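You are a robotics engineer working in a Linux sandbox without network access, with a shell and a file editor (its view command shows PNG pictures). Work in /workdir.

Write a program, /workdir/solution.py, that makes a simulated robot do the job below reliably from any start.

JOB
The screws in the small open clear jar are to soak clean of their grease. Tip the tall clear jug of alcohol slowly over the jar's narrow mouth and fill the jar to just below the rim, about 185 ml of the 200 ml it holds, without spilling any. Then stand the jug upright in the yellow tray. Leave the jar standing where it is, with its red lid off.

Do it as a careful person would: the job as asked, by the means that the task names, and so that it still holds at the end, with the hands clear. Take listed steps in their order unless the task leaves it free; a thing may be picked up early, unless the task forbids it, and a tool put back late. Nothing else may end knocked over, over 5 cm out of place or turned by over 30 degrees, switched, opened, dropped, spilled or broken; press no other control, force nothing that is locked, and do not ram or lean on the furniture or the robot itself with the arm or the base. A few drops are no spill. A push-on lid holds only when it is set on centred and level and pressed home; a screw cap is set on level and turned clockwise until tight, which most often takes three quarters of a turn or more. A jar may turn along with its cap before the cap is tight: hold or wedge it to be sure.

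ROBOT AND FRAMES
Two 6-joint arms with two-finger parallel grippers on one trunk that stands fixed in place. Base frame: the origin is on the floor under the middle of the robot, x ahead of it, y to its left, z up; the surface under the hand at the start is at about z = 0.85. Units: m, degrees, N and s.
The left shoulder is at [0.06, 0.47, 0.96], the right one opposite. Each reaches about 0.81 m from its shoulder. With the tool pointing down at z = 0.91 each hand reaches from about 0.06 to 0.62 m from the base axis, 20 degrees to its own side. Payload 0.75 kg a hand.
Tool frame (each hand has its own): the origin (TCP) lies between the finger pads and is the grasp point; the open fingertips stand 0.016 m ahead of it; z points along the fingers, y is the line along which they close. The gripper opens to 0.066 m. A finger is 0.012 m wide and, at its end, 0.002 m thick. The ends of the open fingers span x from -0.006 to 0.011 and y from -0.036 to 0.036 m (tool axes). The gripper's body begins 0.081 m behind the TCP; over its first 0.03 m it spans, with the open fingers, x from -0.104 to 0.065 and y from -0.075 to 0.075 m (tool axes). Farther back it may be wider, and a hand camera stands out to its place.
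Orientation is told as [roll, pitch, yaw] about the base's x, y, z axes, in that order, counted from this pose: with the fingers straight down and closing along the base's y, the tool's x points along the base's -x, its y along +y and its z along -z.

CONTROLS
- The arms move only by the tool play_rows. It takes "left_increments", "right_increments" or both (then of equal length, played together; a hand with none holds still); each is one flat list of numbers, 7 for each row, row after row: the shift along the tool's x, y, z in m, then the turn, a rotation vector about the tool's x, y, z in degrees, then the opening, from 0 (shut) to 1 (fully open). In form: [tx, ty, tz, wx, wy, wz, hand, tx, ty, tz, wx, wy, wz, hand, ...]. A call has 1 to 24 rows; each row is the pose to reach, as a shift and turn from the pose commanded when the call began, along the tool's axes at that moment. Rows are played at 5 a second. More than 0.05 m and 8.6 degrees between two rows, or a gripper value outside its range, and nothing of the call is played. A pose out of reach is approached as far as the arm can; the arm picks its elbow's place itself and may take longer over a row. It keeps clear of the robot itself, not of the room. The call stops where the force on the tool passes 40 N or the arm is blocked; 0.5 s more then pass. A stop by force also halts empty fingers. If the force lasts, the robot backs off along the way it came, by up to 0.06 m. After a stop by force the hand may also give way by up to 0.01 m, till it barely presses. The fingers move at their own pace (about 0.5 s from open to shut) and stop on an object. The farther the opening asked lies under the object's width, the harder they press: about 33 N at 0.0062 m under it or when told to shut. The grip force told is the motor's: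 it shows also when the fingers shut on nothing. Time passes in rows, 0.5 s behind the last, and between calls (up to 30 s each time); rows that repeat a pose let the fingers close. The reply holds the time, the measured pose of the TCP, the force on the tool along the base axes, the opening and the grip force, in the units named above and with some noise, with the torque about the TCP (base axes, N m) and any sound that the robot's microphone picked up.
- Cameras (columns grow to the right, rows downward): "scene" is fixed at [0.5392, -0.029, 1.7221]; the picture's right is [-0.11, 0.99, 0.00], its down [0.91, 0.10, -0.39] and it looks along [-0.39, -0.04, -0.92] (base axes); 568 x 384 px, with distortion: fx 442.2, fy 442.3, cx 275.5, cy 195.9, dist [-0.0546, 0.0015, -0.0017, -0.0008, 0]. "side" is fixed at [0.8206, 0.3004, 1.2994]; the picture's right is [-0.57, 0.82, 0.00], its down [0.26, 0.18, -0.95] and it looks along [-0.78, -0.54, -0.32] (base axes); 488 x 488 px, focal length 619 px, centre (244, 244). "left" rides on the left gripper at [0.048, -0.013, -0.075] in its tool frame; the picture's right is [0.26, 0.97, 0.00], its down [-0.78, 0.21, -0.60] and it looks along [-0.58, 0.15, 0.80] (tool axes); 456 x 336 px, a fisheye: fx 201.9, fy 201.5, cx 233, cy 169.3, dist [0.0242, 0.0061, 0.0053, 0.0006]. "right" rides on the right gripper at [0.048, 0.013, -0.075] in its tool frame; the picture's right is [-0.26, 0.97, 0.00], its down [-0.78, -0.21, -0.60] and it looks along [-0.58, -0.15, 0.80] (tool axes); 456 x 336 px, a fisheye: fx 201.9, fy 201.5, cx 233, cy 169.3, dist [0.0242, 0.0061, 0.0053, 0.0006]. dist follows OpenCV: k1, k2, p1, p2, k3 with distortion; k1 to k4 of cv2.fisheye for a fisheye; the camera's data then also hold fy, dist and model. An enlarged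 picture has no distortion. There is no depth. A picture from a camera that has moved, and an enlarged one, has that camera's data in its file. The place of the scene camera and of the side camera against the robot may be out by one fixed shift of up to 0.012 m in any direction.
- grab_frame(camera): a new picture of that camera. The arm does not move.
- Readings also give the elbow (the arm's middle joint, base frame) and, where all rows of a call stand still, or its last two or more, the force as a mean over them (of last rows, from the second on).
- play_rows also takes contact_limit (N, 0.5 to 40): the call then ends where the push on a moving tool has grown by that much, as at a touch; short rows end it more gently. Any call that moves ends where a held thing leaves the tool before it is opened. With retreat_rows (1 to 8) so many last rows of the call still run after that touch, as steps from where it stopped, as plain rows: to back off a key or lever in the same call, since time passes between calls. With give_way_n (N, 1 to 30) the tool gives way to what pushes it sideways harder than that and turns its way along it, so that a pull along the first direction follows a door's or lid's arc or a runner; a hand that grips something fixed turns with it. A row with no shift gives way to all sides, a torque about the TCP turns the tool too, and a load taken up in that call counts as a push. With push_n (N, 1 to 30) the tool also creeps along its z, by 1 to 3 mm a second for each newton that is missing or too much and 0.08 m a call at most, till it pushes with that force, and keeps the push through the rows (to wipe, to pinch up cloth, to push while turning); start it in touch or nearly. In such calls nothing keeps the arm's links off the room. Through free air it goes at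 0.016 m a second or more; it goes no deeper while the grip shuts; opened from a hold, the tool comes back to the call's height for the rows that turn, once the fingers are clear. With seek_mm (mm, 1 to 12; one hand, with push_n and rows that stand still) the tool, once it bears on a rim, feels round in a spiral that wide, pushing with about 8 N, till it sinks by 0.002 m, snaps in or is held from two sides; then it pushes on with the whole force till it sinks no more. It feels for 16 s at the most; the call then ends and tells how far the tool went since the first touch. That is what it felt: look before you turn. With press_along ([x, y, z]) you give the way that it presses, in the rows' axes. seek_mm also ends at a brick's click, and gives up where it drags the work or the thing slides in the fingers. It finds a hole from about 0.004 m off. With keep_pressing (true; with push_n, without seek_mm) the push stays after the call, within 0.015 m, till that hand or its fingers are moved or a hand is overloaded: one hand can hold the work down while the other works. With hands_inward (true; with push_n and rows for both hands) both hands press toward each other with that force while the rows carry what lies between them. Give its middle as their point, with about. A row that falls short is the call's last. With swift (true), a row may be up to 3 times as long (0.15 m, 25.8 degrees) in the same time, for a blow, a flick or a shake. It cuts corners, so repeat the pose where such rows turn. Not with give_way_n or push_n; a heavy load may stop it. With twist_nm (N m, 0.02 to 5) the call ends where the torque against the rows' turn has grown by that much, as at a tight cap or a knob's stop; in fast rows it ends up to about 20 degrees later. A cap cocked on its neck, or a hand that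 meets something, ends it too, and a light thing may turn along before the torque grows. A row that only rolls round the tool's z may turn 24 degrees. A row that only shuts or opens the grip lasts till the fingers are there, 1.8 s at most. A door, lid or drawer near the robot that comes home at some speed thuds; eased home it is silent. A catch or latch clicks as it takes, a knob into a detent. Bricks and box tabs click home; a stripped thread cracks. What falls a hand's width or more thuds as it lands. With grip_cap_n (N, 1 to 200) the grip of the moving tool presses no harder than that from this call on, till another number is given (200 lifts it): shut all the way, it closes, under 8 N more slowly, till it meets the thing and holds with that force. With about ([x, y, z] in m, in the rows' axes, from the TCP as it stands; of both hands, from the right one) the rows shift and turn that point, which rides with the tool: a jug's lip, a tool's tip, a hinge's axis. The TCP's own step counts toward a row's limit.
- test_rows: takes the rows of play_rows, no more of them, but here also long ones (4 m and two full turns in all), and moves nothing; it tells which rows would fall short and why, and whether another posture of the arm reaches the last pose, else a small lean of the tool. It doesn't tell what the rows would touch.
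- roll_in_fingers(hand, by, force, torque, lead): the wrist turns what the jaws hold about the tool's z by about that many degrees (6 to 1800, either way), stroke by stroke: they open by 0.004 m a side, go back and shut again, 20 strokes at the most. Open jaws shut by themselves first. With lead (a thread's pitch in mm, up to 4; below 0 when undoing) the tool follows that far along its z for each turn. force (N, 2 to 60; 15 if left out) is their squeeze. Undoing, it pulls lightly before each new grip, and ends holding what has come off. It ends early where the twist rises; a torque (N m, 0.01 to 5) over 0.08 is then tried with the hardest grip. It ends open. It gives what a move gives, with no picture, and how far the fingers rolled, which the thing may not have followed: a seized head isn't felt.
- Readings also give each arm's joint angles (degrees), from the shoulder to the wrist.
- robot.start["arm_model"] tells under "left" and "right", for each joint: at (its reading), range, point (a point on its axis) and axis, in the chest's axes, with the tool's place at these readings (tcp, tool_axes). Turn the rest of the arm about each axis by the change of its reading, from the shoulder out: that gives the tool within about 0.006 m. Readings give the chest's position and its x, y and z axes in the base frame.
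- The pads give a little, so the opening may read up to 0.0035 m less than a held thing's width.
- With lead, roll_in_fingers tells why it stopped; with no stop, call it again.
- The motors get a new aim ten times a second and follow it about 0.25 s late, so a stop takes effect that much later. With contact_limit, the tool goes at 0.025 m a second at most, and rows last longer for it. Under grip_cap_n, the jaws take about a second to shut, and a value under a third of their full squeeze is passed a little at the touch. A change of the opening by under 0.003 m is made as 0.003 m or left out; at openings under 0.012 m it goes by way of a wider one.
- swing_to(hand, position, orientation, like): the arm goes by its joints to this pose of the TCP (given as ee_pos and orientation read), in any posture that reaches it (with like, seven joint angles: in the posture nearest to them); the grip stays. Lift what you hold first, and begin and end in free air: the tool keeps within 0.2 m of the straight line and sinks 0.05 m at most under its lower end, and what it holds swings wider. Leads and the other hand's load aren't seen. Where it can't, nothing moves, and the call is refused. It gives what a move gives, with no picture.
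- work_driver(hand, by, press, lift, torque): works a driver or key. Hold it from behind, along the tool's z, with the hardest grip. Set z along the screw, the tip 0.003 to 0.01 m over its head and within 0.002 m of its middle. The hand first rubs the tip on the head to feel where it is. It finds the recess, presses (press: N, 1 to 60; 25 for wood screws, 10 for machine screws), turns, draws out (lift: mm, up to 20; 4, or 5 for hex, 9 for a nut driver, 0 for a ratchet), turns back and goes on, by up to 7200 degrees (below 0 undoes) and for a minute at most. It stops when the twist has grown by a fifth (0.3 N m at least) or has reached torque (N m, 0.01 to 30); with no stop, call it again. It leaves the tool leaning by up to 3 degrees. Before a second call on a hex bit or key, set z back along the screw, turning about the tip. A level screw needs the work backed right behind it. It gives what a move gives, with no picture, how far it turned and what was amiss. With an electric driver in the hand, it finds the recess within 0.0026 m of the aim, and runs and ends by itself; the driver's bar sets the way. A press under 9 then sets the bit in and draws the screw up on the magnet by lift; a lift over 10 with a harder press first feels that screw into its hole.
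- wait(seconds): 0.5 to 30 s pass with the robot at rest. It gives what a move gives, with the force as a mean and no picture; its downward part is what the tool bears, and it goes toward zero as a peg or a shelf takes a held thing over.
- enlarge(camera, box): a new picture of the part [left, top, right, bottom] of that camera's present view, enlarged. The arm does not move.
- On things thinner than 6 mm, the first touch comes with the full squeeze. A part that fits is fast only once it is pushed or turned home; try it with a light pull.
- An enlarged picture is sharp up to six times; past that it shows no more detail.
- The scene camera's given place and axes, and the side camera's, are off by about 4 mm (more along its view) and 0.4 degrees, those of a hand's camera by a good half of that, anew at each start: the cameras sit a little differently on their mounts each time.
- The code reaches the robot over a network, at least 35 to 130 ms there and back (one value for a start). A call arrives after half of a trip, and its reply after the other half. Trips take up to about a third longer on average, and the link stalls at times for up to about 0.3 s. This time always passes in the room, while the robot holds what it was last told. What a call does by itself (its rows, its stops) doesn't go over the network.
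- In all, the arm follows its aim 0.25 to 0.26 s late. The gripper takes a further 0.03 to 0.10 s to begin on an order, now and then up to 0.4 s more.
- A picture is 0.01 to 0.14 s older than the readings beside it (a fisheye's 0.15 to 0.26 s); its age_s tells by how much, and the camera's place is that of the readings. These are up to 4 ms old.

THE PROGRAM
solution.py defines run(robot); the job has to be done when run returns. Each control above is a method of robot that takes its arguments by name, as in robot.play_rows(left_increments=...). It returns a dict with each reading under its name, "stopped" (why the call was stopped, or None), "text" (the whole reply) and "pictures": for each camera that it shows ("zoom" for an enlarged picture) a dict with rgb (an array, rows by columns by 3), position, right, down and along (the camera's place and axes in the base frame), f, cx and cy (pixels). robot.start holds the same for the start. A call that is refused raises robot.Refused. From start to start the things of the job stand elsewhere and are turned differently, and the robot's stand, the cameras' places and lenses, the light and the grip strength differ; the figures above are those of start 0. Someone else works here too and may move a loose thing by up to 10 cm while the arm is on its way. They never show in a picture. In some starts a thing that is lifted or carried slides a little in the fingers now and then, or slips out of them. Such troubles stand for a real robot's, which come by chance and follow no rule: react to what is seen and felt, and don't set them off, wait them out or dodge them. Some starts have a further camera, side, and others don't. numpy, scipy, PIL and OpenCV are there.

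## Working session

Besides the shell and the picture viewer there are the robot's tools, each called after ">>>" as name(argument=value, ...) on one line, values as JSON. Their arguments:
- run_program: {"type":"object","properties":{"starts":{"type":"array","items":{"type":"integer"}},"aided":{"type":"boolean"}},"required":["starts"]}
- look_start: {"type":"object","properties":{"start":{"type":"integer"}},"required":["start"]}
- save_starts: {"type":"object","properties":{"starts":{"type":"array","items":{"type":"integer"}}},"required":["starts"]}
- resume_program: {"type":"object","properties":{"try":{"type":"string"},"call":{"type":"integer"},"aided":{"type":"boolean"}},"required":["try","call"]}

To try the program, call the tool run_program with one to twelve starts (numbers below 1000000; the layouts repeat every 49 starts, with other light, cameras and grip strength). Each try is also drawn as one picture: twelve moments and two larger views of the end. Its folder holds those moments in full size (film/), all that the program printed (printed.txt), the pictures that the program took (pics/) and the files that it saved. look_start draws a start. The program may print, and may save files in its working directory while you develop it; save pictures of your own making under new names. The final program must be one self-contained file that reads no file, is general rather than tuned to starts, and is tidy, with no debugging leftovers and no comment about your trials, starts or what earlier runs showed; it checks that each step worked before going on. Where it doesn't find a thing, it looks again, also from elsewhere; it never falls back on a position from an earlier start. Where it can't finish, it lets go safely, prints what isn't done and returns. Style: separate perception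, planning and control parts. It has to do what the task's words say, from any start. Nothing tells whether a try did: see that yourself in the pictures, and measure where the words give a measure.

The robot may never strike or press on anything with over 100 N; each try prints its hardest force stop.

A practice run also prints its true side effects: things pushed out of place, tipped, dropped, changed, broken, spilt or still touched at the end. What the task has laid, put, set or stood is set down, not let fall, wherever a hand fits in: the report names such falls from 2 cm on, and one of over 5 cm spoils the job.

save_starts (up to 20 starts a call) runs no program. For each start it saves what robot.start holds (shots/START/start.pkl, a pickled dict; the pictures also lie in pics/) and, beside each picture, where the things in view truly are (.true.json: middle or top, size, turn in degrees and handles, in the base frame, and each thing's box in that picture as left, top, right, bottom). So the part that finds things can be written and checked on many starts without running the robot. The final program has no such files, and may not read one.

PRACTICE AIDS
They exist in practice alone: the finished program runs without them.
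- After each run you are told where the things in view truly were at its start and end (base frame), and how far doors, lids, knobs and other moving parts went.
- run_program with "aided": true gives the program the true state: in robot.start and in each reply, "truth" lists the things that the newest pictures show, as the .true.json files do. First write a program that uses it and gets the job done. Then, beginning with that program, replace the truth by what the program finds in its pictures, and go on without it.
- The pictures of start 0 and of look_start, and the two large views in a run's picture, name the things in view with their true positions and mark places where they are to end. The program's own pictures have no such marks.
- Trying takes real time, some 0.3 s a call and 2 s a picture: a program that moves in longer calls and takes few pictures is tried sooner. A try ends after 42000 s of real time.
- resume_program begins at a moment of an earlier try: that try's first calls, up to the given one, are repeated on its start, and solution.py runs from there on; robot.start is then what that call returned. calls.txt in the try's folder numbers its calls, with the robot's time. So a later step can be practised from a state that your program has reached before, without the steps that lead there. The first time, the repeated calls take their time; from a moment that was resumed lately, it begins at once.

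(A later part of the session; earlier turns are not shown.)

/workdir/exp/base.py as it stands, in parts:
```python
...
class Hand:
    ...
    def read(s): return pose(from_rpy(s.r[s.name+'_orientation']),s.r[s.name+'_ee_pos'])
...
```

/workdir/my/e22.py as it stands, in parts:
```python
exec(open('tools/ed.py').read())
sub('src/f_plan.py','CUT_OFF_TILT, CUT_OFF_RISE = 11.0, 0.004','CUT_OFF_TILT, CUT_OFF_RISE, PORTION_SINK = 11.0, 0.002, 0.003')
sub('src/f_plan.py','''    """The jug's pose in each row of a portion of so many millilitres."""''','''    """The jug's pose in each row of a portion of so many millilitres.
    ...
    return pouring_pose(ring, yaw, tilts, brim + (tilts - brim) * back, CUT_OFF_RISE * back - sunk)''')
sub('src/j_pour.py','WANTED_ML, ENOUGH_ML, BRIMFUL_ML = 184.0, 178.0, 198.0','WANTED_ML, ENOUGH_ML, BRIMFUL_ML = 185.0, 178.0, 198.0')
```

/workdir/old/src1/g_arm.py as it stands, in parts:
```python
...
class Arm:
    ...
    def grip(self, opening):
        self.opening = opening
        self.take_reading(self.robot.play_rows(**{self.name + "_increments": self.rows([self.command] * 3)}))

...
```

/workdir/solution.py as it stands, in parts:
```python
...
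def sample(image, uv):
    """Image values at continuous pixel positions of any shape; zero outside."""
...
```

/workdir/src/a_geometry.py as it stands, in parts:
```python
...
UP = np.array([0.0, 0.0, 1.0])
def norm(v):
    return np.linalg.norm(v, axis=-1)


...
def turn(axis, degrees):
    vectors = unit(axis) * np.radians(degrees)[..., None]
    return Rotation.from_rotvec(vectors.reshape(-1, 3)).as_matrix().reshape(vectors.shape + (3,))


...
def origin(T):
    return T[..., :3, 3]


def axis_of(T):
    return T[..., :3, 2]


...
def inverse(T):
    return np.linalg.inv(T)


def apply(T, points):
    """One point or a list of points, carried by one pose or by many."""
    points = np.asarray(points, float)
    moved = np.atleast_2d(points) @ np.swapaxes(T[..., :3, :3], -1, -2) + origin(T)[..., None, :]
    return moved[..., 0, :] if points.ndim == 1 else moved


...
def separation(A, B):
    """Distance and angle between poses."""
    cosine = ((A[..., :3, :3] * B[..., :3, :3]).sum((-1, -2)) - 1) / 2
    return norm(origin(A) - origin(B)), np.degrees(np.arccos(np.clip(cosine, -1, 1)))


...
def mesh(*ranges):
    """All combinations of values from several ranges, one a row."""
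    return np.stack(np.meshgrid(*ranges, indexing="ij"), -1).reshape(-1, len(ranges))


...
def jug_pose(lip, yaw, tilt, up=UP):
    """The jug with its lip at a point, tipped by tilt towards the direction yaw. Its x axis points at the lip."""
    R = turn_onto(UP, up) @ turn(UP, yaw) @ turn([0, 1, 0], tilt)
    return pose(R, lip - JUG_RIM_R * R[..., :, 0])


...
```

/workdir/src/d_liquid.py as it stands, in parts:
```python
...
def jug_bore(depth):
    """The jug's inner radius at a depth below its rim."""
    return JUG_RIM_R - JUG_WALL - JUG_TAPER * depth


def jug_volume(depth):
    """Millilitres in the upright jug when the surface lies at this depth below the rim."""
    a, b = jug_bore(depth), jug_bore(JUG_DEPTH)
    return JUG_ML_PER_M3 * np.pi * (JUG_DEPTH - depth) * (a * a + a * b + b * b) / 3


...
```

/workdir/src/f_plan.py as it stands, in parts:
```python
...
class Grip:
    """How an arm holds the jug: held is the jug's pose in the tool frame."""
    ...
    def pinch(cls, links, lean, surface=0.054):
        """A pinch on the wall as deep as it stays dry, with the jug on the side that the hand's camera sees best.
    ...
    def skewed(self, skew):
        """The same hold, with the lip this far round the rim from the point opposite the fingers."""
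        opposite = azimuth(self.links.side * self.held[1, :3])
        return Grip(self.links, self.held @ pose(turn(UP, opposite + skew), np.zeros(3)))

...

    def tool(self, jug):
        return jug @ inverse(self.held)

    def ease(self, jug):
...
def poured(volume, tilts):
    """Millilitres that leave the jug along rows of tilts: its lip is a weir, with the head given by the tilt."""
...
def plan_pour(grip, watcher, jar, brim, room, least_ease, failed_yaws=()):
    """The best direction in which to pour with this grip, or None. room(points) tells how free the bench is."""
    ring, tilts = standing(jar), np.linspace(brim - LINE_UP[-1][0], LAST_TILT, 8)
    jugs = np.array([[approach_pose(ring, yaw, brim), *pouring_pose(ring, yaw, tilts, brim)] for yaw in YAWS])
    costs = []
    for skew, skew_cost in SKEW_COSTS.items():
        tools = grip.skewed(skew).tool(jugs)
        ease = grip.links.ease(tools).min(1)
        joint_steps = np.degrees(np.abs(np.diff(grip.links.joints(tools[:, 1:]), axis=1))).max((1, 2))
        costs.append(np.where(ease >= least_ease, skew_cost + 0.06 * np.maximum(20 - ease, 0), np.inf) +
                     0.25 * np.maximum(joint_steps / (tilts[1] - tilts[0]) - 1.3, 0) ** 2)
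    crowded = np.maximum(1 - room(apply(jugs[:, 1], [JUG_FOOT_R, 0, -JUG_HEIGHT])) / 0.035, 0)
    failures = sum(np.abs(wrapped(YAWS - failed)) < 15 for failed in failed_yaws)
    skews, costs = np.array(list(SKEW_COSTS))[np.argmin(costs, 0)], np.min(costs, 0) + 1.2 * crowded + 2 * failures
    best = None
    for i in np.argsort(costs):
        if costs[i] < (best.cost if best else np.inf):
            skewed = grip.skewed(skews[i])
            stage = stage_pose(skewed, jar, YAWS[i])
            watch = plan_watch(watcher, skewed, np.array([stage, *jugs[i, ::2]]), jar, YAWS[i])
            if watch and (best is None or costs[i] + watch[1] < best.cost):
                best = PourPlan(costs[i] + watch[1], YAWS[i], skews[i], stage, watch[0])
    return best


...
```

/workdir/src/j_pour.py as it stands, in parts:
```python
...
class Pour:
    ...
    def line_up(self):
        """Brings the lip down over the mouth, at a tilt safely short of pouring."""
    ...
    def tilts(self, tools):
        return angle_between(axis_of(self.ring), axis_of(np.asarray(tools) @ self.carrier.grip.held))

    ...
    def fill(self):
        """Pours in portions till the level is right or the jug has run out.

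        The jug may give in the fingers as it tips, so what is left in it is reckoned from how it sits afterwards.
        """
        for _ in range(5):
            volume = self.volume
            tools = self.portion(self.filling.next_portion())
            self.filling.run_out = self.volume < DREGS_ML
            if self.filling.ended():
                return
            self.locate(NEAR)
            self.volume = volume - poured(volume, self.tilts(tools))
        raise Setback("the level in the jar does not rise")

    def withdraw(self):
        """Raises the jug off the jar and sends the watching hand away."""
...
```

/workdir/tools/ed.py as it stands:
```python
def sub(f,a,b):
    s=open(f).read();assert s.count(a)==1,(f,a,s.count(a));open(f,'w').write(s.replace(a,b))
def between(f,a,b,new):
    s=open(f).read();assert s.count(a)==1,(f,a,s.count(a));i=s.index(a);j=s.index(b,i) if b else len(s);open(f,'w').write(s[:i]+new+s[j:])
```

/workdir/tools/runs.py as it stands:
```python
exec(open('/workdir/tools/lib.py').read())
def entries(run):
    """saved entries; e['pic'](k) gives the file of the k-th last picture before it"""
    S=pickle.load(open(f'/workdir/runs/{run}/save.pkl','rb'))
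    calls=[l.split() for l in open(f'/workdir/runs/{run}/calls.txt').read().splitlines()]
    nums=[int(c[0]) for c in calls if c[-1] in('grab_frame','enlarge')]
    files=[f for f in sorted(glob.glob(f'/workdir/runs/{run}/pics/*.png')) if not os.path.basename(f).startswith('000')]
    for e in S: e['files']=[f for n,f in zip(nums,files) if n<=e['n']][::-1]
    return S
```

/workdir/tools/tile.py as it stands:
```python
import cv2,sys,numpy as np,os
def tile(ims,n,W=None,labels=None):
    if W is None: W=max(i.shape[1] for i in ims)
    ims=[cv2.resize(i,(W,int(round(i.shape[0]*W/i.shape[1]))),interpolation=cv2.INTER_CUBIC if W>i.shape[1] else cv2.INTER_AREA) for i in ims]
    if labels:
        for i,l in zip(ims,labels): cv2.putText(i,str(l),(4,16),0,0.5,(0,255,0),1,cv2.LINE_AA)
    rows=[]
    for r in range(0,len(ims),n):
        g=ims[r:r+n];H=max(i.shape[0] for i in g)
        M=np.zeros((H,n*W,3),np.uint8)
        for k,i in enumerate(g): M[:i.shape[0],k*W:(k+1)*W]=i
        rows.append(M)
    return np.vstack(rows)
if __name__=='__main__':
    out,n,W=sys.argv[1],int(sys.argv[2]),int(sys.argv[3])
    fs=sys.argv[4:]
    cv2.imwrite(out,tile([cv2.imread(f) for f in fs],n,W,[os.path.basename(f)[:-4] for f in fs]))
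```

```bash
cd /workdir; cat my/s1.py; python my/s1.py 2>&1 | tail -50; grep -n "" runs/023_start41/log.txt | sed -n 1,90p | cut -c1-170
```

```text
exec(open('tools/runs.py').read())
import glob,pickle,re
# slides: changes of depth between consecutive tracks
for d in sorted(glob.glob('runs/0[12][0-9]_start*')):
    try: L=open(d+'/log.txt').read().split('\n')
    except: continue
    prev=None;out=[];t0=None;lean=None
    for l in L:
        if 'plan_leg' in l:
            prev=None;m=re.search(r'lean (\d+)',l);lean=m and m.group(1)
        m=re.search(r'^\s*([\d.]+) #(\d+) track .* depth ([-\d.]+) q ([\d.]+) gap ([\d.]+) tilt ([\d.]+)',l)
        if m:
            dep=float(m.group(3));t=float(m.group(1))
            if prev is None: t0=t
            elif abs(dep-prev)>4: out.append(f'[lean {lean} t+{t-t0:.0f} {prev}->{dep} tilt {m.group(6)}]')
            prev=dep
        if "left the tool" in l and " follow " in l: out.append(f'[lean {lean} t+{float(l.split()[0])-t0:.0f} OUT from {prev}]')
    if out: print(d,*out)
runs/010_start102 [lean 0 t+7 OUT from 26.7]
runs/010_start4 [lean 0 t+43 31.0->25.3 tilt 27.8] [lean 0 t+55 25.3->21.2 tilt 14.7]
runs/010_start445 [lean 0 t+10 30.3->26.0 tilt 30.9]
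runs/010_start494 [lean 0 t+9 34.5->17.4 tilt 28.2] [lean 0 t+14 17.6->12.3 tilt 1.1] [lean 0 t+16 12.3->5.4 tilt 0.2] [lean 0 t+11 34.2->26.6 tilt 28.6]
runs/010_start543 [lean 0 t+57 34.7->30.2 tilt 1.6]
runs/011_start102 [lean 0 t+11 27.6->20.5 tilt 30.6]
runs/011_start9 [lean 10 t+12 29.0->22.5 tilt 26.8]
runs/012_start2 [lean 0 t+8 32.7->15.1 tilt 4.7]
runs/012_start38 [lean 30 t+3 26.0->20.8 tilt 11.6]
runs/012_start4 [lean 0 t+2 32.9->15.7 tilt 0.7] [lean 0 t+8 33.1->-6.8 tilt 6.7] [lean 0 t+56 32.6->25.7 tilt 26.8] [lean 0 t+71 25.6->18.8 tilt 48.7]
runs/012_start7 [lean 0 t+2 24.0->9.3 tilt 0.8]
runs/015_start1 [lean 20 t+2 27.2->16.5 tilt 3.7]
runs/015_start28 [lean 30 t+6 OUT from 20.3] [lean 0 t+54 27.6->23.3 tilt 62.7] [lean 0 t+120 17.4->11.2 tilt 35.0]
runs/015_start5 [lean 0 t+8 34.6->28.1 tilt 13.2] [lean 0 t+13 28.1->23.6 tilt 29.4] [lean 0 t+25 23.6->18.5 tilt 46.9]
runs/016_start10 [lean 20 t+8 OUT from 29.6]
runs/016_start13 [lean 0 t+9 32.0->10.6 tilt 14.7] [lean 0 t+46 35.6->31.4 tilt 31.1] [lean 0 t+58 31.4->24.4 tilt 0.8]
runs/016_start17 [lean 0 t+2 20.3->7.8 tilt 0.7] [lean 0 t+2 32.7->19.9 tilt 1.8] [lean 0 t+56 21.3->16.7 tilt 26.1] [lean 0 t+159 14.1->7.9 tilt 0.5]
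runs/016_start22 [lean 0 t+2 28.5->15.6 tilt 2.1] [lean 0 t+82 14.5->9.2 tilt 22.6] [lean 0 t+62 31.7->26.7 tilt 27.9] [lean 0 t+83 27.0->22.3 tilt 58.9] [lean 0 t+89 22.3->16.5 tilt 65.8]
runs/016_start23 [lean 0 t+3 25.0->20.2 tilt 3.4] [lean 0 t+8 20.2->-2.6 tilt 7.2] [lean 0 t+2 27.4->13.9 tilt 1.9] [lean 0 t+55 14.0->6.6 tilt 12.7]
runs/016_start26 [lean 0 t+52 23.1->18.1 tilt 10.4]
runs/016_start34 [lean 20 t+3 28.4->18.7 tilt 12.0] [lean 20 t+5 18.7->13.1 tilt 2.0] [lean 20 t+9 13.2->-3.4 tilt 6.1] [lean 10 t+20 30.4->23.8 tilt 25.4] [lean 10 t+56 20.0->14.5 tilt 26.7] [lean 10 t+80 14.2->7.1 tilt 27.9] [lean 10 t+99 26.6->19.9 tilt 11.7] [lean 0 t+32 31.6->24.2 tilt 46.5] [lean 0 t+64 24.8->13.7 tilt 27.7] [lean 0 t+26 21.2->16.9 tilt 42.1] [lean 0 t+37 18.6->13.9 tilt 26.7] [lean 0 t+65 14.8->10.5 tilt 27.6] [lean 0 t+81 11.5->7.1 tilt 2.5]
runs/017_start17 [lean 30 t+6 OUT from 22.0] [lean 30 t+9 OUT from 21.8] [lean 10 t+3 32.7->13.2 tilt 0.8] [lean 10 t+2 30.4->11.5 tilt 2.0]
runs/017_start22 [lean 0 t+2 29.2->16.6 tilt 2.6] [lean 0 t+9 16.5->-8.5 tilt 14.8] [lean 0 t+46 21.3->14.7 tilt 28.6]
runs/017_start26 [lean 0 t+19 25.4->20.0 tilt 37.9] [lean 0 t+40 19.5->13.1 tilt 28.0] [lean 0 t+51 13.1->2.3 tilt 13.8]
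runs/017_start36 [lean 20 t+0 -22.5->-31.6 tilt 13.3] [lean 20 t+4 -31.6->-37.2 tilt 11.1]
runs/018_start24 [lean 20 t+56 28.1->23.5 tilt 5.8]
runs/018_start34 [lean 20 t+9 25.2->-3.2 tilt 3.3] [lean 0 t+31 32.0->26.1 tilt 42.8]
runs/019_start17 [lean 0 t+66 27.1->22.5 tilt 12.0]
runs/019_start26 [lean 0 t+7 28.0->22.3 tilt 20.7] [lean 0 t+10 22.3->17.8 tilt 27.6] [lean 0 t+37 17.8->10.9 tilt 60.9]
runs/019_start28 [lean 20 t+2 29.1->13.6 tilt 5.8] [lean 30 t+8 OUT from 24.5]
runs/019_start34 [lean 0 t+65 28.1->20.5 tilt 17.5]
runs/020_start26 [lean 0 t+2 28.5->12.5 tilt 0.8] [lean 0 t+9 27.4->17.3 tilt 27.4] [lean 0 t+34 17.6->6.2 tilt 62.2]
runs/023_start17 [lean 30 t+2 28.9->12.4 tilt 3.2] [lean 30 t+11 23.6->-4.3 tilt 3.8] [lean 0 t+2 33.8->20.4 tilt 1.0] [lean 0 t+5 20.4->8.3 tilt 1.2] [lean 0 t+8 34.1->27.8 tilt 7.9] [lean 0 t+35 28.3->23.7 tilt 63.4] [lean 0 t+65 23.2->18.6 tilt 1.3]
runs/023_start22 [lean 20 t+12 26.0->17.8 tilt 10.0] [lean 10 t+3 33.1->8.8 tilt 0.4] [lean 20 t+8 28.6->8.0 tilt 8.7]
runs/023_start28 [lean 20 t+4 27.9->13.2 tilt 2.8]
runs/023_start41 [lean 20 t+7 28.1->3.9 tilt 2.5] [lean 10 t+8 OUT from 31.1]
runs/024_start45 [lean 0 t+8 31.0->6.5 tilt 12.5]
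1:  2.2 #1 follow left n 8 err [ 1.  -0.8  1.5] 0.4 ease 14 z 1.1518 F 13 (0.01s)
2:  5.7 #2 follow right n 14 err [ 1.  -2.1 -0.1] 0.7 ease 14 z 1.1502 F 12 (0.01s)
3:  5.7 #5 find_tray [279.7 -68.7 888. ] share 1.00  (0.37s)
4:  5.7 #7 survey jug [ 428.  -162.6  970. ] jar [433.4  54.3 917. ] tray [279.7 -68.7 888. ] (1.17s)
5:  5.7 #7 plan_leg right lean 20 pours True tray True (1.32s)
6: 13.0 #8 follow right n 18 err [-3.8  2.8  0.6] 0.4 ease 15 z 1.0568 F 15 (0.01s)
7: 13.0 #9 search_jug [  4.6 -13.5  -3.1] lean 1.7 q 0.77 (0.22s)
8: 13.0 #9 jug_surface 55.0 V 270 score 0.45 (0.01s)
9: 15.8 #10 follow right n 8 err [-2.7  2.   0.2] 0.5 ease 52 z 0.9962 F 16 (0.01s)
10: 15.8 #11 search_jug [ 1.7 -0.1 -0.3] lean 0.6 q 0.71 (0.09s)
11: 15.8 #11 jug_surface 57.0 V 260 score 0.42 (0.01s)
12: 15.8 #11 reach_for offset [ 7.2 -2.7 -0.2] errors [ 0.8 -0.  -0.  -0.1 -1.6 -0.2] (0.40s)
13: 18.6 #12 follow right n 9 err [-0.2 -0.6  1. ] 0.2 ease 43 z 0.9428 F 6 (0.01s)
14: 18.6 #13 search_jug [ 0.8 -0.  -0.6] lean 0.5 q 0.63 (0.07s)
15: 21.7 #16 search_held_jug [-0.6 -0.2  2.7] q 0.60 (0.58s)
16: 21.7 #16 track centre [ -1.9 -41.7 -28.2] axis [-0.341 -0.025 -0.94 ] depth 28.2 q 0.60 gap 0.006 tilt 1.0 1 (0.61s)
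17: 24.1 #17 follow right n 5 err [-0.3 -1.3 -5.5] 1.0 ease 43 z 0.9580 F 13 (0.01s)
18: 24.1 #18 track centre [ -2.  -41.6 -28.1] axis [-0.341 -0.025 -0.94 ] depth 28.1 q 0.59 gap 0.006 tilt 1.4 1 (0.03s)
19: 25.4 #19 follow right n 2 err [ 0.7 -1.1 -2.4] 0.5 ease 48 z 0.9622 F 13 (0.00s)
20: 25.4 #20 track centre [ -2.  -41.7 -28. ] axis [-0.34  -0.026 -0.94 ] depth 28.1 q 0.59 gap 0.006 tilt 1.7 2 (0.03s)
21: 25.4 #21 track centre [ -2.  -41.7 -28. ] axis [-0.34  -0.025 -0.94 ] depth 28.1 q 0.59 gap 0.006 tilt 1.7 2 (0.03s)
22: 25.4 #23 plan_stopover [432.2 -62.7 969.8] (0.00s)
23: 28.9 #24 follow right n 8 err [-2.  -0.9  1.2] 0.5 ease 42 z 0.9680 F 21 (0.05s)
24: 28.9 #25 search_held_jug [  6.3   3.7 -25.3] q 0.52 (0.61s)
25: 28.9 #25 track centre [  0.2 -44.1  -1.9] axis [-0.368 -0.05  -0.928] depth 3.9 q 0.52 gap 0.0043 tilt 2.5 2 (0.64s)
26: 28.9 #25 take_places SETBACK the jug has slid too far in the fingers
27: 28.9 #26 track centre [  0.2 -44.   -1.9] axis [-0.369 -0.049 -0.928] depth 3.9 q 0.52 gap 0.0043 tilt 2.4 2 (0.07s)
28: 31.4 #27 follow right n 5 err [ 1.  -0.4 -2. ] 0.4 ease 36 z 0.9910 F 12 (0.03s)
29: 31.4 #28 track centre [  0.2 -43.9  -2.1] axis [-0.368 -0.047 -0.929] depth 4.0 q 0.52 gap 0.0043 tilt 2.6 2 (0.04s)
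30: 33.2 #29 follow right n 3 err [-0.3  1.1 -0.4] 0.2 ease 38 z 0.9874 F 25 (0.01s)
31: 33.2 #30 track centre [  0.2 -44.   -2.1] axis [-0.368 -0.046 -0.929] depth 3.9 q 0.52 gap 0.0043 tilt 0.3 1 (0.04s)
32: 34.5 #31 follow right n 2 err [-0.2  1.4  0.8] 0.5 ease 43 z 0.9827 F 4 (0.01s)
33: 34.5 #32 track centre [  0.2 -44.   -2. ] axis [-0.369 -0.047 -0.928] depth 3.8 q 0.51 gap 0.0043 tilt 0.5 1 (0.03s)
34: 36.0 #33 follow right n 3 err [ 0.5 -0.8  0.8] 0.2 ease 44 z 0.9782 F 5 (0.01s)
35: 37.3 #34 follow right n 3 err [-0.4  0.1  0.8] 0.2 ease 45 z 0.9731 F 5 (0.01s)
36: 38.5 #35 follow right n 3 err [-0.4  0.7  0.6] 0.2 ease 46 z 0.9679 F 5 (0.01s)
37: 39.8 #36 follow right n 3 err [0.8 0.6 3. ] 0.3 ease 47 z 0.9653 F 8 (0.01s)
38: 41.0 #37 follow right n 3 err [0.9 2.2 7.1] 0.9 ease 48 z 0.9645 F 19 (0.01s)
39: 46.2 #40 follow right n 5 err [-0.9  0.3  4.9] 0.4 ease 41 z 0.9993 F 9 (0.01s)
40: 47.9 #41 follow right n 5 err [-0.4  0.4  2.3] 0.3 ease 41 z 1.0657 F 9 (0.01s)
41: 47.9 #41 let_go  (0.02s)
42: 47.9 #41 set_down at [440.2 -70.6 968.3] vs plan [ 0.2  4.4 -1.7] (0.10s)
43: 52.9 #42 follow right n 22 err [ 3.4 -0.9 -1.4] 1.1 ease 14 z 1.1491 F 13 (0.01s)
44: 52.9 #45 find_tray [279.5 -68.6 888.5] share 1.00  (0.38s)
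45: 52.9 #47 survey jug [441.3 -69.6 970. ] jar [433.4  54.3 917. ] tray [279.5 -68.6 888.5] (1.30s)
46: 52.9 #47 plan_leg right lean 10 pours True tray True (1.23s)
47: 61.3 #48 follow right n 23 err [-4.8  2.9  2. ] 0.3 ease 13 z 1.0634 F 24 (0.01s)
48: 61.3 #49 search_jug [ 5.3 -1.4  0.9] lean 0.4 q 0.73 (0.24s)
49: 61.3 #49 jug_surface 57.5 V 258 score 0.46 (0.01s)
50: 63.7 #50 follow right n 7 err [-1.9  1.8  2. ] 0.2 ease 15 z 0.9985 F 5 (0.01s)
51: 63.7 #51 search_jug [ 0.7 -0.3 -0.8] lean 0.3 q 0.67 (0.09s)
52: 63.7 #51 jug_surface 58.0 V 256 score 0.57 (0.01s)
53: 63.7 #51 reach_for offset [ 7.9 -2.6 -0.2] errors [ 0.8  0.  -0.  -0.3 -1.8  0.3] (0.42s)
54: 66.7 #52 follow right n 10 err [-0.9  1.1  0.8] 0.4 ease 24 z 0.9396 F 7 (0.01s)
55: 66.7 #53 search_jug [ 0.1  0.4 -0.6] lean 0.3 q 0.63 (0.08s)
56: 70.0 #56 search_held_jug [0.9 2.1 2.2] q 0.54 (0.60s)
57: 70.0 #56 track centre [ -0.3 -44.  -30.6] axis [-0.178 -0.02  -0.984] depth 31.0 q 0.54 gap 0.0028 tilt 1.0 1 (0.64s)
58: 72.4 #57 follow right n 5 err [ 0.8 -3.  -5.8] 1.3 ease 33 z 0.9548 F 12 (0.01s)
59: 72.4 #58 track centre [ -0.6 -43.8 -30.9] axis [-0.176 -0.015 -0.984] depth 31.2 q 0.53 gap 0.0027 tilt 1.4 1 (0.03s)
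60: 73.6 #59 follow right n 2 err [ 0.6 -1.8 -1.8] 0.6 ease 32 z 0.9590 F 12 (0.00s)
61: 73.6 #60 track centre [ -0.6 -43.7 -31. ] axis [-0.175 -0.015 -0.984] depth 31.2 q 0.53 gap 0.0027 tilt 1.7 1 (0.03s)
62: 73.6 #61 track centre [ -0.6 -43.7 -30.9] axis [-0.176 -0.014 -0.984] depth 31.1 q 0.53 gap 0.0027 tilt 1.7 1 (0.03s)
63: 73.6 #63 plan_stopover none (0.00s)
64: 77.8 #64 follow SETBACK the right arm was stopped (stopped in row 12 (right hand): the held thing left the tool; the commanded pose is now the measured one)
65: 77.8 #64 take_places SETBACK the right arm was stopped (stopped in row 12 (right hand): the held thing left the tool; the commanded pose is now the measured one)
66: 80.3 #65 follow right n 9 err [ 2.  -4.6  5.6] 0.8 ease 8 z 1.1016 F 28 (0.07s)
67: 82.1 #66 follow right n 6 err [ 1.9 -1.3  2.9] 0.6 ease 8 z 1.1675 F 8 (0.03s)
68: 82.1 #66 let_go  (0.10s)
69: 87.4 #67 follow right n 23 err [ 4.9 -5.5  1.4] 0.6 ease 7 z 1.1518 F 13 (0.03s)
70: 87.4 #72 find_tray [271.3 -68.5 894.1] share 1.00  (0.34s)
71: 92.2 #76 follow left n 6 err [ 2.5  0.1 -2.3] 1.0 ease 9 z 1.2100 F 17 (0.01s)
72: 92.2 #77 search_jug [ 13.3 -32.8  -4.6] lean 5.1 q 0.30 (0.20s)
73: 92.2 #77 search_jug [ -5.2 -18.    1.8] lean 2.1 q 0.35 (0.19s)
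74: 92.2 #77 search_jug [-40.6  12.2   9.1] lean 3.1 q 0.31 (0.19s)
75: 92.2 #77 search_jug [-6.1 28.3 -1. ] lean 2.4 q 0.34 (0.19s)
76: 92.2 #77 search_jug [-11.5  14.3 -11.4] lean 4.9 q 0.20 (0.19s)
77: 92.2 #77 search_jug [ 20.5   1.1 -21.1] lean 5.1 q 0.18 (0.20s)
78: 96.7 #81 follow left n 9 err [-0.6 -2.  -1.2] 0.4 ease 9 z 1.2111 F 21 (0.01s)
79: 96.7 #82 search_jug [ -7.1  20.7 -12.4] lean 3.6 q 0.26 (0.20s)
80: 96.7 #82 search_jug [ 9.  18.7 -0.6] lean 5.5 q 0.36 (0.20s)
81: 96.7 #82 search_jug [-13.1 -23.7  -5.4] lean 3.1 q 0.22 (0.21s)
82: 96.7 #82 search_jug [ 8.3 -7.4 21.1] lean 4.3 q 0.24 (0.21s)
83: 96.7 #82 search_jug [-17.1  -3.3 -10.8] lean 2.6 q 0.22 (0.21s)
84: 96.7 #82 search_jug [ 17.1 -22.6  15.3] lean 1.5 q 0.09 (0.21s)
85:102.1 #84 follow left n 15 err [-0.2  0.   1. ] 1.0 ease 9 z 1.1513 F 12 (0.02s)
86:104.2 #85 follow right n 7 err [ 0.5 -0.   0.8] 0.1 ease 9 z 1.2136 F 17 (0.01s)
87:104.2 #86 search_jug [ 5.9 -8.4  9.3] lean 2.0 q 0.39 (0.23s)
88:104.2 #86 search_jug [-4.7 29.3  4.5] lean 2.1 q 0.40 (0.22s)
89:104.2 #86 search_jug [ 17.9  18.9 -11. ] lean 2.4 q 0.42 (0.21s)
90:104.2 #86 search_jug [-11.    0.3 -12.3] lean 4.5 q 0.41 (0.21s)
```

```bash
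cd /workdir; cat my/s2.py; python my/s2.py 2>&1 | tail -90 | cut -c1-200; cat tools/lib.py; cat my/r3.py
```

```text
import glob,re,numpy as np
rows=[]
for d in sorted(glob.glob('runs/01[5-9]_start*')+glob.glob('runs/02*_start*')):
    try: L=open(d+'/log.txt').read().split('\n')
    except: continue
    last=None;armed=False;first=False
    for l in L:
        m=re.search(r'plan_leg (\w+) lean (\d+)',l)
        if m: hand,lean=m.groups()
        m=re.search(r'take_places yaw (\S+) skew (\S+)',l)
        if m: skew=int(m.group(2));first=True
        m=re.search(r'track centre \[(.*?)\] axis \[(.*?)\] depth (\S+) q \S+ gap (\S+)',l)
        if m:
            ax=np.array(m.group(2).split(),float);cur=(np.degrees(np.arcsin(-ax[0])),float(m.group(3)),float(m.group(4)))
            if armed: rows.append((int(lean),hand[0],skew,round(last[0],1),round(cur[0]-last[0],1),last[1],round(last[2]*1e3,1),V,d[5:]));armed=False
            last=cur
        m=re.search(r'plan_portion V (\d+)',l)
        if m and first: armed=True;first=False;V=int(m.group(1))
for lean in (0,10,20):
    R=[r for r in rows if r[0]==lean];print(lean,len(R),'median |d|',np.median([abs(r[4]) for r in R]))
    for r in sorted(R,key=lambda r:(r[1],r[2])):
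        if lean==20 or abs(r[4])>2.5: print('  ',*r[1:])
0 50 median |d| 0.1
10 15 median |d| 0.1
20 15 median |d| 0.1
   l -20 18.8 -12.6 29.4 5.1 286 023_start28
   l -20 4.9 -0.1 27.5 3.4 211 023_start28
   l 0 15.5 -0.1 27.1 3.0 296 015_start11
   l 0 19.0 0.1 29.1 5.5 291 023_start3
   l 20 20.4 -0.1 25.6 4.5 315 019_start24
   r -50 18.7 -2.3 28.3 4.0 318 015_start24
   r -50 18.5 -1.4 27.8 5.3 310 016_start32
   r -50 17.2 0.0 22.6 3.7 319 017_start24
   r -50 18.7 0.1 28.4 4.5 318 018_start24
   r -50 20.2 -0.1 24.7 4.0 317 020_start24
   r -35 17.0 -0.1 27.5 4.2 258 015_start30
   r -35 18.5 0.0 26.6 5.3 325 017_start29
   r -35 18.8 -0.3 25.7 5.3 325 019_start29
   r -20 17.3 -0.1 14.7 2.9 239 015_start1
   r -20 15.6 -0.1 28.8 3.2 258 015_start21
import glob,json,sys,pickle,time,os
sys.path.insert(0,'/workdir/tools')
from tile import tile
exec(''.join(open(f).read() for f in sorted(glob.glob('/workdir/src/*.py'))))
np.set_printoptions(precision=4,suppress=True,linewidth=170)
def load(f):
    p=json.load(open(f[:-4]+'.json'));p['rgb']=cv2.imread(f)[:,:,::-1].copy();return View(p)
def draw(v,sets,k=2,box=None,gain=1.0,rad=4):
    im=cv2.resize(np.clip(v.rgb[:,:,::-1]*gain,0,255).astype(np.uint8),None,fx=k,fy=k,interpolation=cv2.INTER_CUBIC)
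    cols=[(0,255,0),(255,255,0),(0,255,255),(255,0,255),(255,128,0),(0,128,255)]
    for i,X in enumerate(sets):
        for a,b in (v.project(X) if np.shape(X)[-1]==3 else np.array(X)).reshape(-1,2):
            if abs(a)<5000 and abs(b)<5000: cv2.circle(im,(int(round((a*k-.5)*4)),int(round((b*k-.5)*4))),rad,cols[i%6],-1,cv2.LINE_AA,2)
    if box: im=im[int(box[1]*k):int(box[3]*k),int(box[0]*k):int(box[2]*k)]
    return np.ascontiguousarray(im)
def tool_of(v,name):
    sg=1 if name=='left' else -1
    C=np.array([[0.26*sg,0.97,0],[-0.78,0.21*sg,-0.6],[-0.58,0.15*sg,0.8]]);U,_,V=np.linalg.svd(C);C=U@V
    R=v.axes.T@C;return pose(R,v.position-R@[0.048,-0.013*sg,-0.075])
import os
_l=open('tools/lib.py').read()
exec(open('my/r1.py').read())
if os.environ.get('OLD'): exec(''.join(open(f).read() for f in sorted(glob.glob('/workdir/old/src_021/*.py'))));plan_stopover=lambda *a:None
for s in map(int,sys.argv[1:]):
    b=real_bench(s);hov=lambda j: shifted(j,-b.headroom(j)*UP);filled=False;txt='';T=0;im=canvas(b);R=0
    def go(g,A,B,park):
        global R
        w=plan_carry(g,A,B,b.jar,b.headroom,park)
        if w is None: return 'XXX'
        R+=account(b,im,w@g.held)[1];e=g.links.ease(w).min()
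        return '' if e>6 else f'!{e:.0f}'
    for k in range(7):
        t0=time.process_time();leg=plan_leg(list(LK.values()),b,52,filled,Counter());T=max(T,time.process_time()-t0)
        if leg is None: txt+=' NONE';break
        g=Grip.pinch(LK[leg.name],leg.lean);o=LK['left' if leg.name=='right' else 'right'];park=o.balls(o.tool(PARK_JOINTS))
        J,e=g.stand(b.jug);J=hov(J[0]);g=Grip.pinch(LK[leg.name],min(leg.lean,STEADY_LEAN));txt+=f' {leg.name[0].upper()}{leg.lean}e{e[0]:.0f}'
        if leg.pours:
            P=plan_pour(g,o,b.jar,52,b.clutter.room,LEAST_EASE);filled=True
            W=g.tool(J);g=g.skewed(P.skew);J=W@g.held
            S=plan_stopover(g,b,np.zeros(3),J,P.stage)
            if S is not None: txt+=go(g,J,hov(S),park);J=hov(S)
            txt+=go(g,J,P.stage,park)+f'P{P.cost:.1f}';J=P.stage
        G=best_stand(g,*tray_spots(b.tray)) if leg.to_tray else best_stand(g,b.free_spots()[0],leg.spot_costs)
        txt+=go(g,J,hov(G),park)+('T' if leg.to_tray else 's')+f'{min(g.ease(G),99):.0f}'
        b.jug=origin(G)
        if leg.to_tray: break
    print(s,txt,f'r{R*100:.0f} t{T:.1f}',flush=True)
```

```bash
cd /workdir; cat > my/s3.py <<'E'
exec(open('my/r1.py').read())
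def cog(tilt,V):
    P=mesh(np.linspace(-.04,.04,21),np.linspace(-.04,.04,21),-np.linspace(0.002,.114,29));P=P[norm(P[:,:2])<jug_bore(-P[:,2])]
    h=(P@turn([0,1,0],tilt).T)[:,2];n=int(len(P)*V/jug_volume(0));return P[np.argsort(h)[:n]].mean(0)
for name in ('left','right'):
  for lean in (0,10,20):
    for skew in (-50,-35,-20,0,20,35,50):
        g=Grip.pinch(LK[name],lean).skewed(skew);o=[]
        for tilt,V in ((0,290),(28,290),(50,290),(58,250),(66,175),(75,105)):
            J=jug_pose(np.zeros(3),0.,tilt);T=g.tool(J)
            tq=np.cross(apply(J,cog(tilt,V))-origin(T),-UP*V*0.79*9.81e-3)+np.cross(apply(J,-0.065*UP)-origin(T),-UP*0.06*9.81)
            o.append(tq@T[:3,1])
        print(name,lean,skew,np.round(np.array(o)*1e3))
E
python my/s3.py
```

```text
left 0 -50 [-11. -52. -71. -67. -54. -38.]
left 0 -35 [-11. -42. -55. -52. -41. -29.]
left 0 -20 [-11. -29. -36. -33. -26. -18.]
left 0 0 [-11. -10.  -8.  -6.  -3.  -2.]
left 0 20 [-11.   8.  21.  22.  19.  15.]
left 0 35 [-11.  21.  40.  41.  34.  26.]
left 0 50 [-11.  32.  56.  56.  47.  35.]
left 10 -50 [-18. -61. -80. -75. -60. -42.]
left 10 -35 [-18. -49. -63. -59. -46. -32.]
left 10 -20 [-18. -36. -42. -39. -30. -20.]
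left 10 0 [-18. -16. -12.  -9.  -5.  -3.]
left 10 20 [-18.   4.  19.  21.  19.  15.]
left 10 35 [-18.  18.  40.  41.  36.  27.]
left 10 50 [-18.  29.  57.  58.  49.  37.]
left 20 -50 [-23. -69. -89. -83. -65. -46.]
left 20 -35 [-23. -57. -70. -65. -51. -35.]
left 20 -20 [-23. -42. -48. -44. -33. -22.]
left 20 0 [-23. -21. -15. -12.  -7.  -3.]
left 20 20 [-23.   1.  17.  20.  19.  16.]
left 20 35 [-23.  15.  40.  42.  37.  29.]
left 20 50 [-23.  28.  58.  60.  52.  39.]
right 0 -50 [-11.  32.  56.  56.  47.  35.]
right 0 -35 [-11.  21.  40.  41.  34.  26.]
right 0 -20 [-11.   8.  21.  22.  19.  15.]
right 0 0 [-11. -10.  -8.  -6.  -3.  -2.]
right 0 20 [-11. -29. -36. -33. -26. -18.]
right 0 35 [-11. -42. -55. -52. -41. -29.]
right 0 50 [-11. -52. -71. -67. -54. -38.]
right 10 -50 [-17.  29.  57.  58.  49.  37.]
right 10 -35 [-17.  18.  40.  41.  36.  27.]
right 10 -20 [-17.   4.  19.  21.  19.  15.]
right 10 0 [-17. -16. -12.  -9.  -5.  -3.]
right 10 20 [-17. -36. -42. -39. -30. -20.]
right 10 35 [-17. -49. -63. -59. -46. -32.]
right 10 50 [-17. -61. -80. -75. -60. -42.]
right 20 -50 [-23.  28.  58.  60.  52.  39.]
right 20 -35 [-23.  15.  40.  42.  37.  29.]
right 20 -20 [-23.   1.  17.  21.  19.  16.]
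right 20 0 [-23. -21. -15. -11.  -7.  -3.]
right 20 20 [-23. -42. -48. -43. -33. -22.]
right 20 35 [-23. -57. -70. -65. -51. -35.]
right 20 50 [-23. -69. -89. -83. -65. -46.]
```

```bash
cd /workdir; sed 's/if lean==20 or abs(r\[4\])>2.5:/if (r[2]*(1 if r[1]=="l" else -1))<0:/' my/s2.py > my/s2b.py; python my/s2b.py; cat my/r1.py | head -40; cat tools/build.sh
```

```text
0 50 median |d| 0.1
   l -35 0.5 -0.1 33.0 3.7 275 017_start34
   l -35 -0.1 -0.1 26.4 2.5 276 018_start34
   l -35 1.8 -0.3 28.2 3.8 233 019_start17
   l -35 1.7 -0.1 31.9 2.5 274 019_start34
   l -35 1.3 0.0 33.7 2.8 290 020_start35
   r 35 1.1 -0.1 29.3 2.6 298 016_start18
   r 50 0.3 0.0 33.9 3.2 263 018_start33
10 15 median |d| 0.1
   l -35 8.6 -0.2 31.4 3.6 274 020_start34
   l -35 8.5 -0.3 34.3 3.6 292 023_start35
20 15 median |d| 0.1
   l -20 18.8 -12.6 29.4 5.1 286 023_start28
   l -20 4.9 -0.1 27.5 3.4 211 023_start28
# risk along the planned carries, drawn from above
exec(open('my/t9.py').read().split("if __name__")[0])
def real_bench(s):
    b=bench_of(s)
    for d in sorted(glob.glob('runs/0*_start*'),reverse=True):
        if int(d.split('start')[-1])%49==s:
            f=[x for x in sorted(glob.glob(d+'/pics/*_scene.png')) if '/000_' not in x]
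            if f:
                T=int(d.split('start')[-1])
                if T!=s: continue
                b.clutter=Clutter(load(f[0]),b.jug,b.jar);b.real=True;return b
    b.real=False
    return b
def true_risk(b,jugs):
    pts=apply(jugs,cylinder_points([(-JUG_HEIGHT,JUG_FOOT_R)],16))
    h=pts[...,2].min(-1)-TABLE_Z;t=angle_between(axis_of(jugs),UP)
    bt=(np.abs((pts-origin(b.tray))@b.tray[:3,:2])-TRAY_HALF).max(-1)
    over=(np.minimum(b.clutter.room(pts),bt).min(-1)<0.004)
    return np.clip(np.clip((h-0.028)/0.05,0,1)+np.clip((t-6)/20,0,1)+over,0,1)
def px(p): return np.stack([(0.55-p[...,1])*420,(0.70-p[...,0])*420],-1)
def canvas(b):
    g=mesh(0.70-np.arange(220)/420,0.55-np.arange(462)/420,[0.85])
    im=np.where((b.clutter.room(g)>0.001).reshape(220,462,1),np.uint8([235,235,235]),np.uint8([150,150,150]))
    im=np.ascontiguousarray(im)
    c=apply(b.tray,np.array([[1,1,0],[1,-1,0],[-1,-1,0],[-1,1,0]])*np.append(TRAY_HALF,0))
    cv2.polylines(im,[np.int32(px(c))],True,(0,190,230),2)
    cv2.circle(im,tuple(np.int32(px(b.jar))),14,(0,0,200),1);cv2.circle(im,tuple(np.int32(px(b.jug))),16,(200,100,0),1)
    return im
def account(b,im,jugs):
    f=apply(jugs,-JUG_HEIGHT*UP);r=true_risk(b,jugs);ds=norm(np.diff(f,axis=0))
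    for p,q,x in zip(px(f[:-1]),px(f[1:]),r[1:]): cv2.line(im,tuple(np.int32(p)),tuple(np.int32(q)),(0,int(170*(1-x)),int(255*x)),2)
    return ds.sum(),(ds*r[1:]).sum()
#!/bin/bash
# usage: build.sh [extra files]
cd /workdir; python - "$@" <<'P'
import sys,glob
parts=[open(f).read().strip('\n') for f in sorted(glob.glob('src/*.py'))+sys.argv[1:]]
open('solution.py','w').write('\n\n\n'.join(parts)+'\n')
compile(open('solution.py').read(),'solution.py','exec')
P
```

```bash
cd /workdir; python - <<'E'
exec(open('tools/ed.py').read())
sub('src/f_plan.py','''    def tool(self, jug):
        return jug @ inverse(self.held)
''','''    def swivel_risk(self, skew):
        """How much pouring at a skew makes the jug's weight turn it square in well-leaned fingers."""
        lean = np.degrees(np.arcsin(-axis_of(self.held)[0]))
        return 0.01 * max(lean - 11, 0) * max(-self.links.side * skew, 0)

    def tool(self, jug):
        return jug @ inverse(self.held)
''')
sub('src/f_plan.py','''        costs.append(np.where(ease >= least_ease, skew_cost + 0.06 * np.maximum(20 - ease, 0), np.inf) +
''','''        costs.append(np.where(ease >= least_ease, 0.06 * np.maximum(20 - ease, 0), np.inf) +
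                     skew_cost + grip.swivel_risk(skew) +
''')
sub('src/j_pour.py','''            volume = self.volume
            tools''','''            volume, held = self.volume, self.carrier.grip.held
            tools''')
sub('src/j_pour.py','''            self.volume = volume - poured(volume, self.tilts(tools))
''','''            self.volume = volume - poured(volume, self.tilts(tools))
            if separation(held, self.carrier.grip.held)[1] > 4:
                self.line_up()
''')
E
grep -n "side" src/e_kinematics.py | head -5
python - <<'E'
exec(open('/workdir/my/r1.py').read())
for n in LK:
    for lean in (0,10,20): print(n,lean,[round(Grip.pinch(LK[n],lean).swivel_risk(s),2) for s in (-35,-20,20,35)])
E
nproc; (seq 0 48 | xargs -P 4 -n 4 python my/r3.py) 2>&1 | sort -n
```

```text
29:        self.name, self.side = name, 1 if name == "left" else -1
33:        self.camera = np.array([0.048, -0.013 * self.side, -0.075])
80:        """How far a pose stays inside the arm's reach and short of the machines, in degrees or units of 2 mm.
left 0 [0.0, 0.0, 0.0, 0.0]
left 10 [0.0, 0.0, 0.0, 0.0]
left 20 [np.float64(3.14), np.float64(1.8), np.float64(0.0), np.float64(0.0)]
right 0 [0.0, 0.0, 0.0, 0.0]
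right 10 [0.0, 0.0, 0.0, 0.0]
right 20 [np.float64(0.0), np.float64(0.0), np.float64(1.8), np.float64(3.14)]
2
0  R0e26P0.8T54 r22 t1.2
1  R20e40P2.1T36 r32 t1.0
2  R10e53P1.7T51 r46 t1.4
3  R20e40s35 L20e22P0.4T37 r24 t0.9
4  R0e40P0.4T53 r28 t1.6
5  L0e25P0.4T40 r33 t1.5
6  R0e44P0.3T42 r52 t1.3
7  L30e9!-11s44 L0e27P1.0T43 r35 t1.0
8  R20e43s28 L10e13P0.4T55 r32 t1.4
9  R0e44P0.4T42 r51 t1.4
10  R20e42s28 L10e13P0.7T45 r28 t1.2
11  R10e26s34 L20e20P1.0T48 r21 t1.2
12  R0e31s43 L0e14P0.2T52 r44 t0.9
13  R0e26P0.8T54 r20 t1.5
14  R20e35s38 L30e15!3s39 L0e33P0.6T40 r65 t1.2
15  R0e44P1.3T52 r28 t1.3
16  R10e29P1.7T35 r30 t1.5
17  L30e13!0s34 L0e43P0.4T40 r57 t1.4
18  R0e39P0.4T54 r20 t1.3
19  R0e44P0.4T53 r48 t1.6
20  R0e40P1.1T54 r24 t1.3
21  R10e36P2.0T37 r33 t1.1
22  R20e41s35 L10e27P1.0s41 R20e22T46 r53 t1.2
23  R20e39s24 L10e51P0.4T27 r46 t1.4
24  R20e43P2.0T38 r47 t1.5
25  R10e36P2.6T40 r33 t1.2
26  R0e39P0.4T55 r39 t1.3
27  R10e48P2.0T52 r43 t1.2
28  R20e39s38 L30e15!3s40 L10e16P0.5T53 r30 t1.3
29  R10e51P2.2T51 r45 t1.5
30  R20e46P1.4T40 r51 t1.3
31  R0e38P0.4T56 r41 t1.6
32  R0e21s32 L30e12!-2s37 L0e40P0.8T39 r65 t1.0
33  R0e41P1.0T56 r22 t1.3
34  R20e38s28 L10e13!4P0.8!4T54 r62 t1.3
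35  R20e46s35 L20e22P1.3T45 r22 t1.3
36  R20e30s28 L10e13P0.6T37 r33 t1.3
37  R10e27s30 L30e21s38 L0e37P0.9T34 r66 t1.3
38  R20e41s25 L30e16!3s46 L0e18P0.4T41 r37 t1.3
39  L10e16P0.6T51 r29 t1.0
40  R20e44s28 L10e13P0.5T52 r29 t1.2
41  R20e41P1.8T40 r39 t1.4
42  R0e40!-0P1.4!-0T53 r24 t0.9
43  R0e26P1.4T54 r28 t1.4
44  R20e33P1.3T38 r44 t1.4
45  R0e36P0.6T50 r39 t1.2
46  R0e28P0.6T46 r21 t1.6
47  R10e51P1.7T47 r48 t1.4
48  R20e41P0.8T38 r51 t1.5
```

```bash
cd /workdir; tools/build.sh; awk 'length>120' solution.py | wc -l; python -m pyflakes solution.py 2>&1 | head; wc -l solution.py; cp solution.py old/final_025.py; cp -r src old/src_025; python -c "
import random; random.seed(); s=random.sample(range(1000,999999),10); print(s,[x%49 for x in s])"
```

```text
0
python3.13: No module named pyflakes
2020 solution.py
[936066, 296284, 56925, 915109, 594029, 732059, 214747, 186526, 243468, 24291] [19, 30, 36, 34, 2, 48, 29, 32, 36, 36]
```

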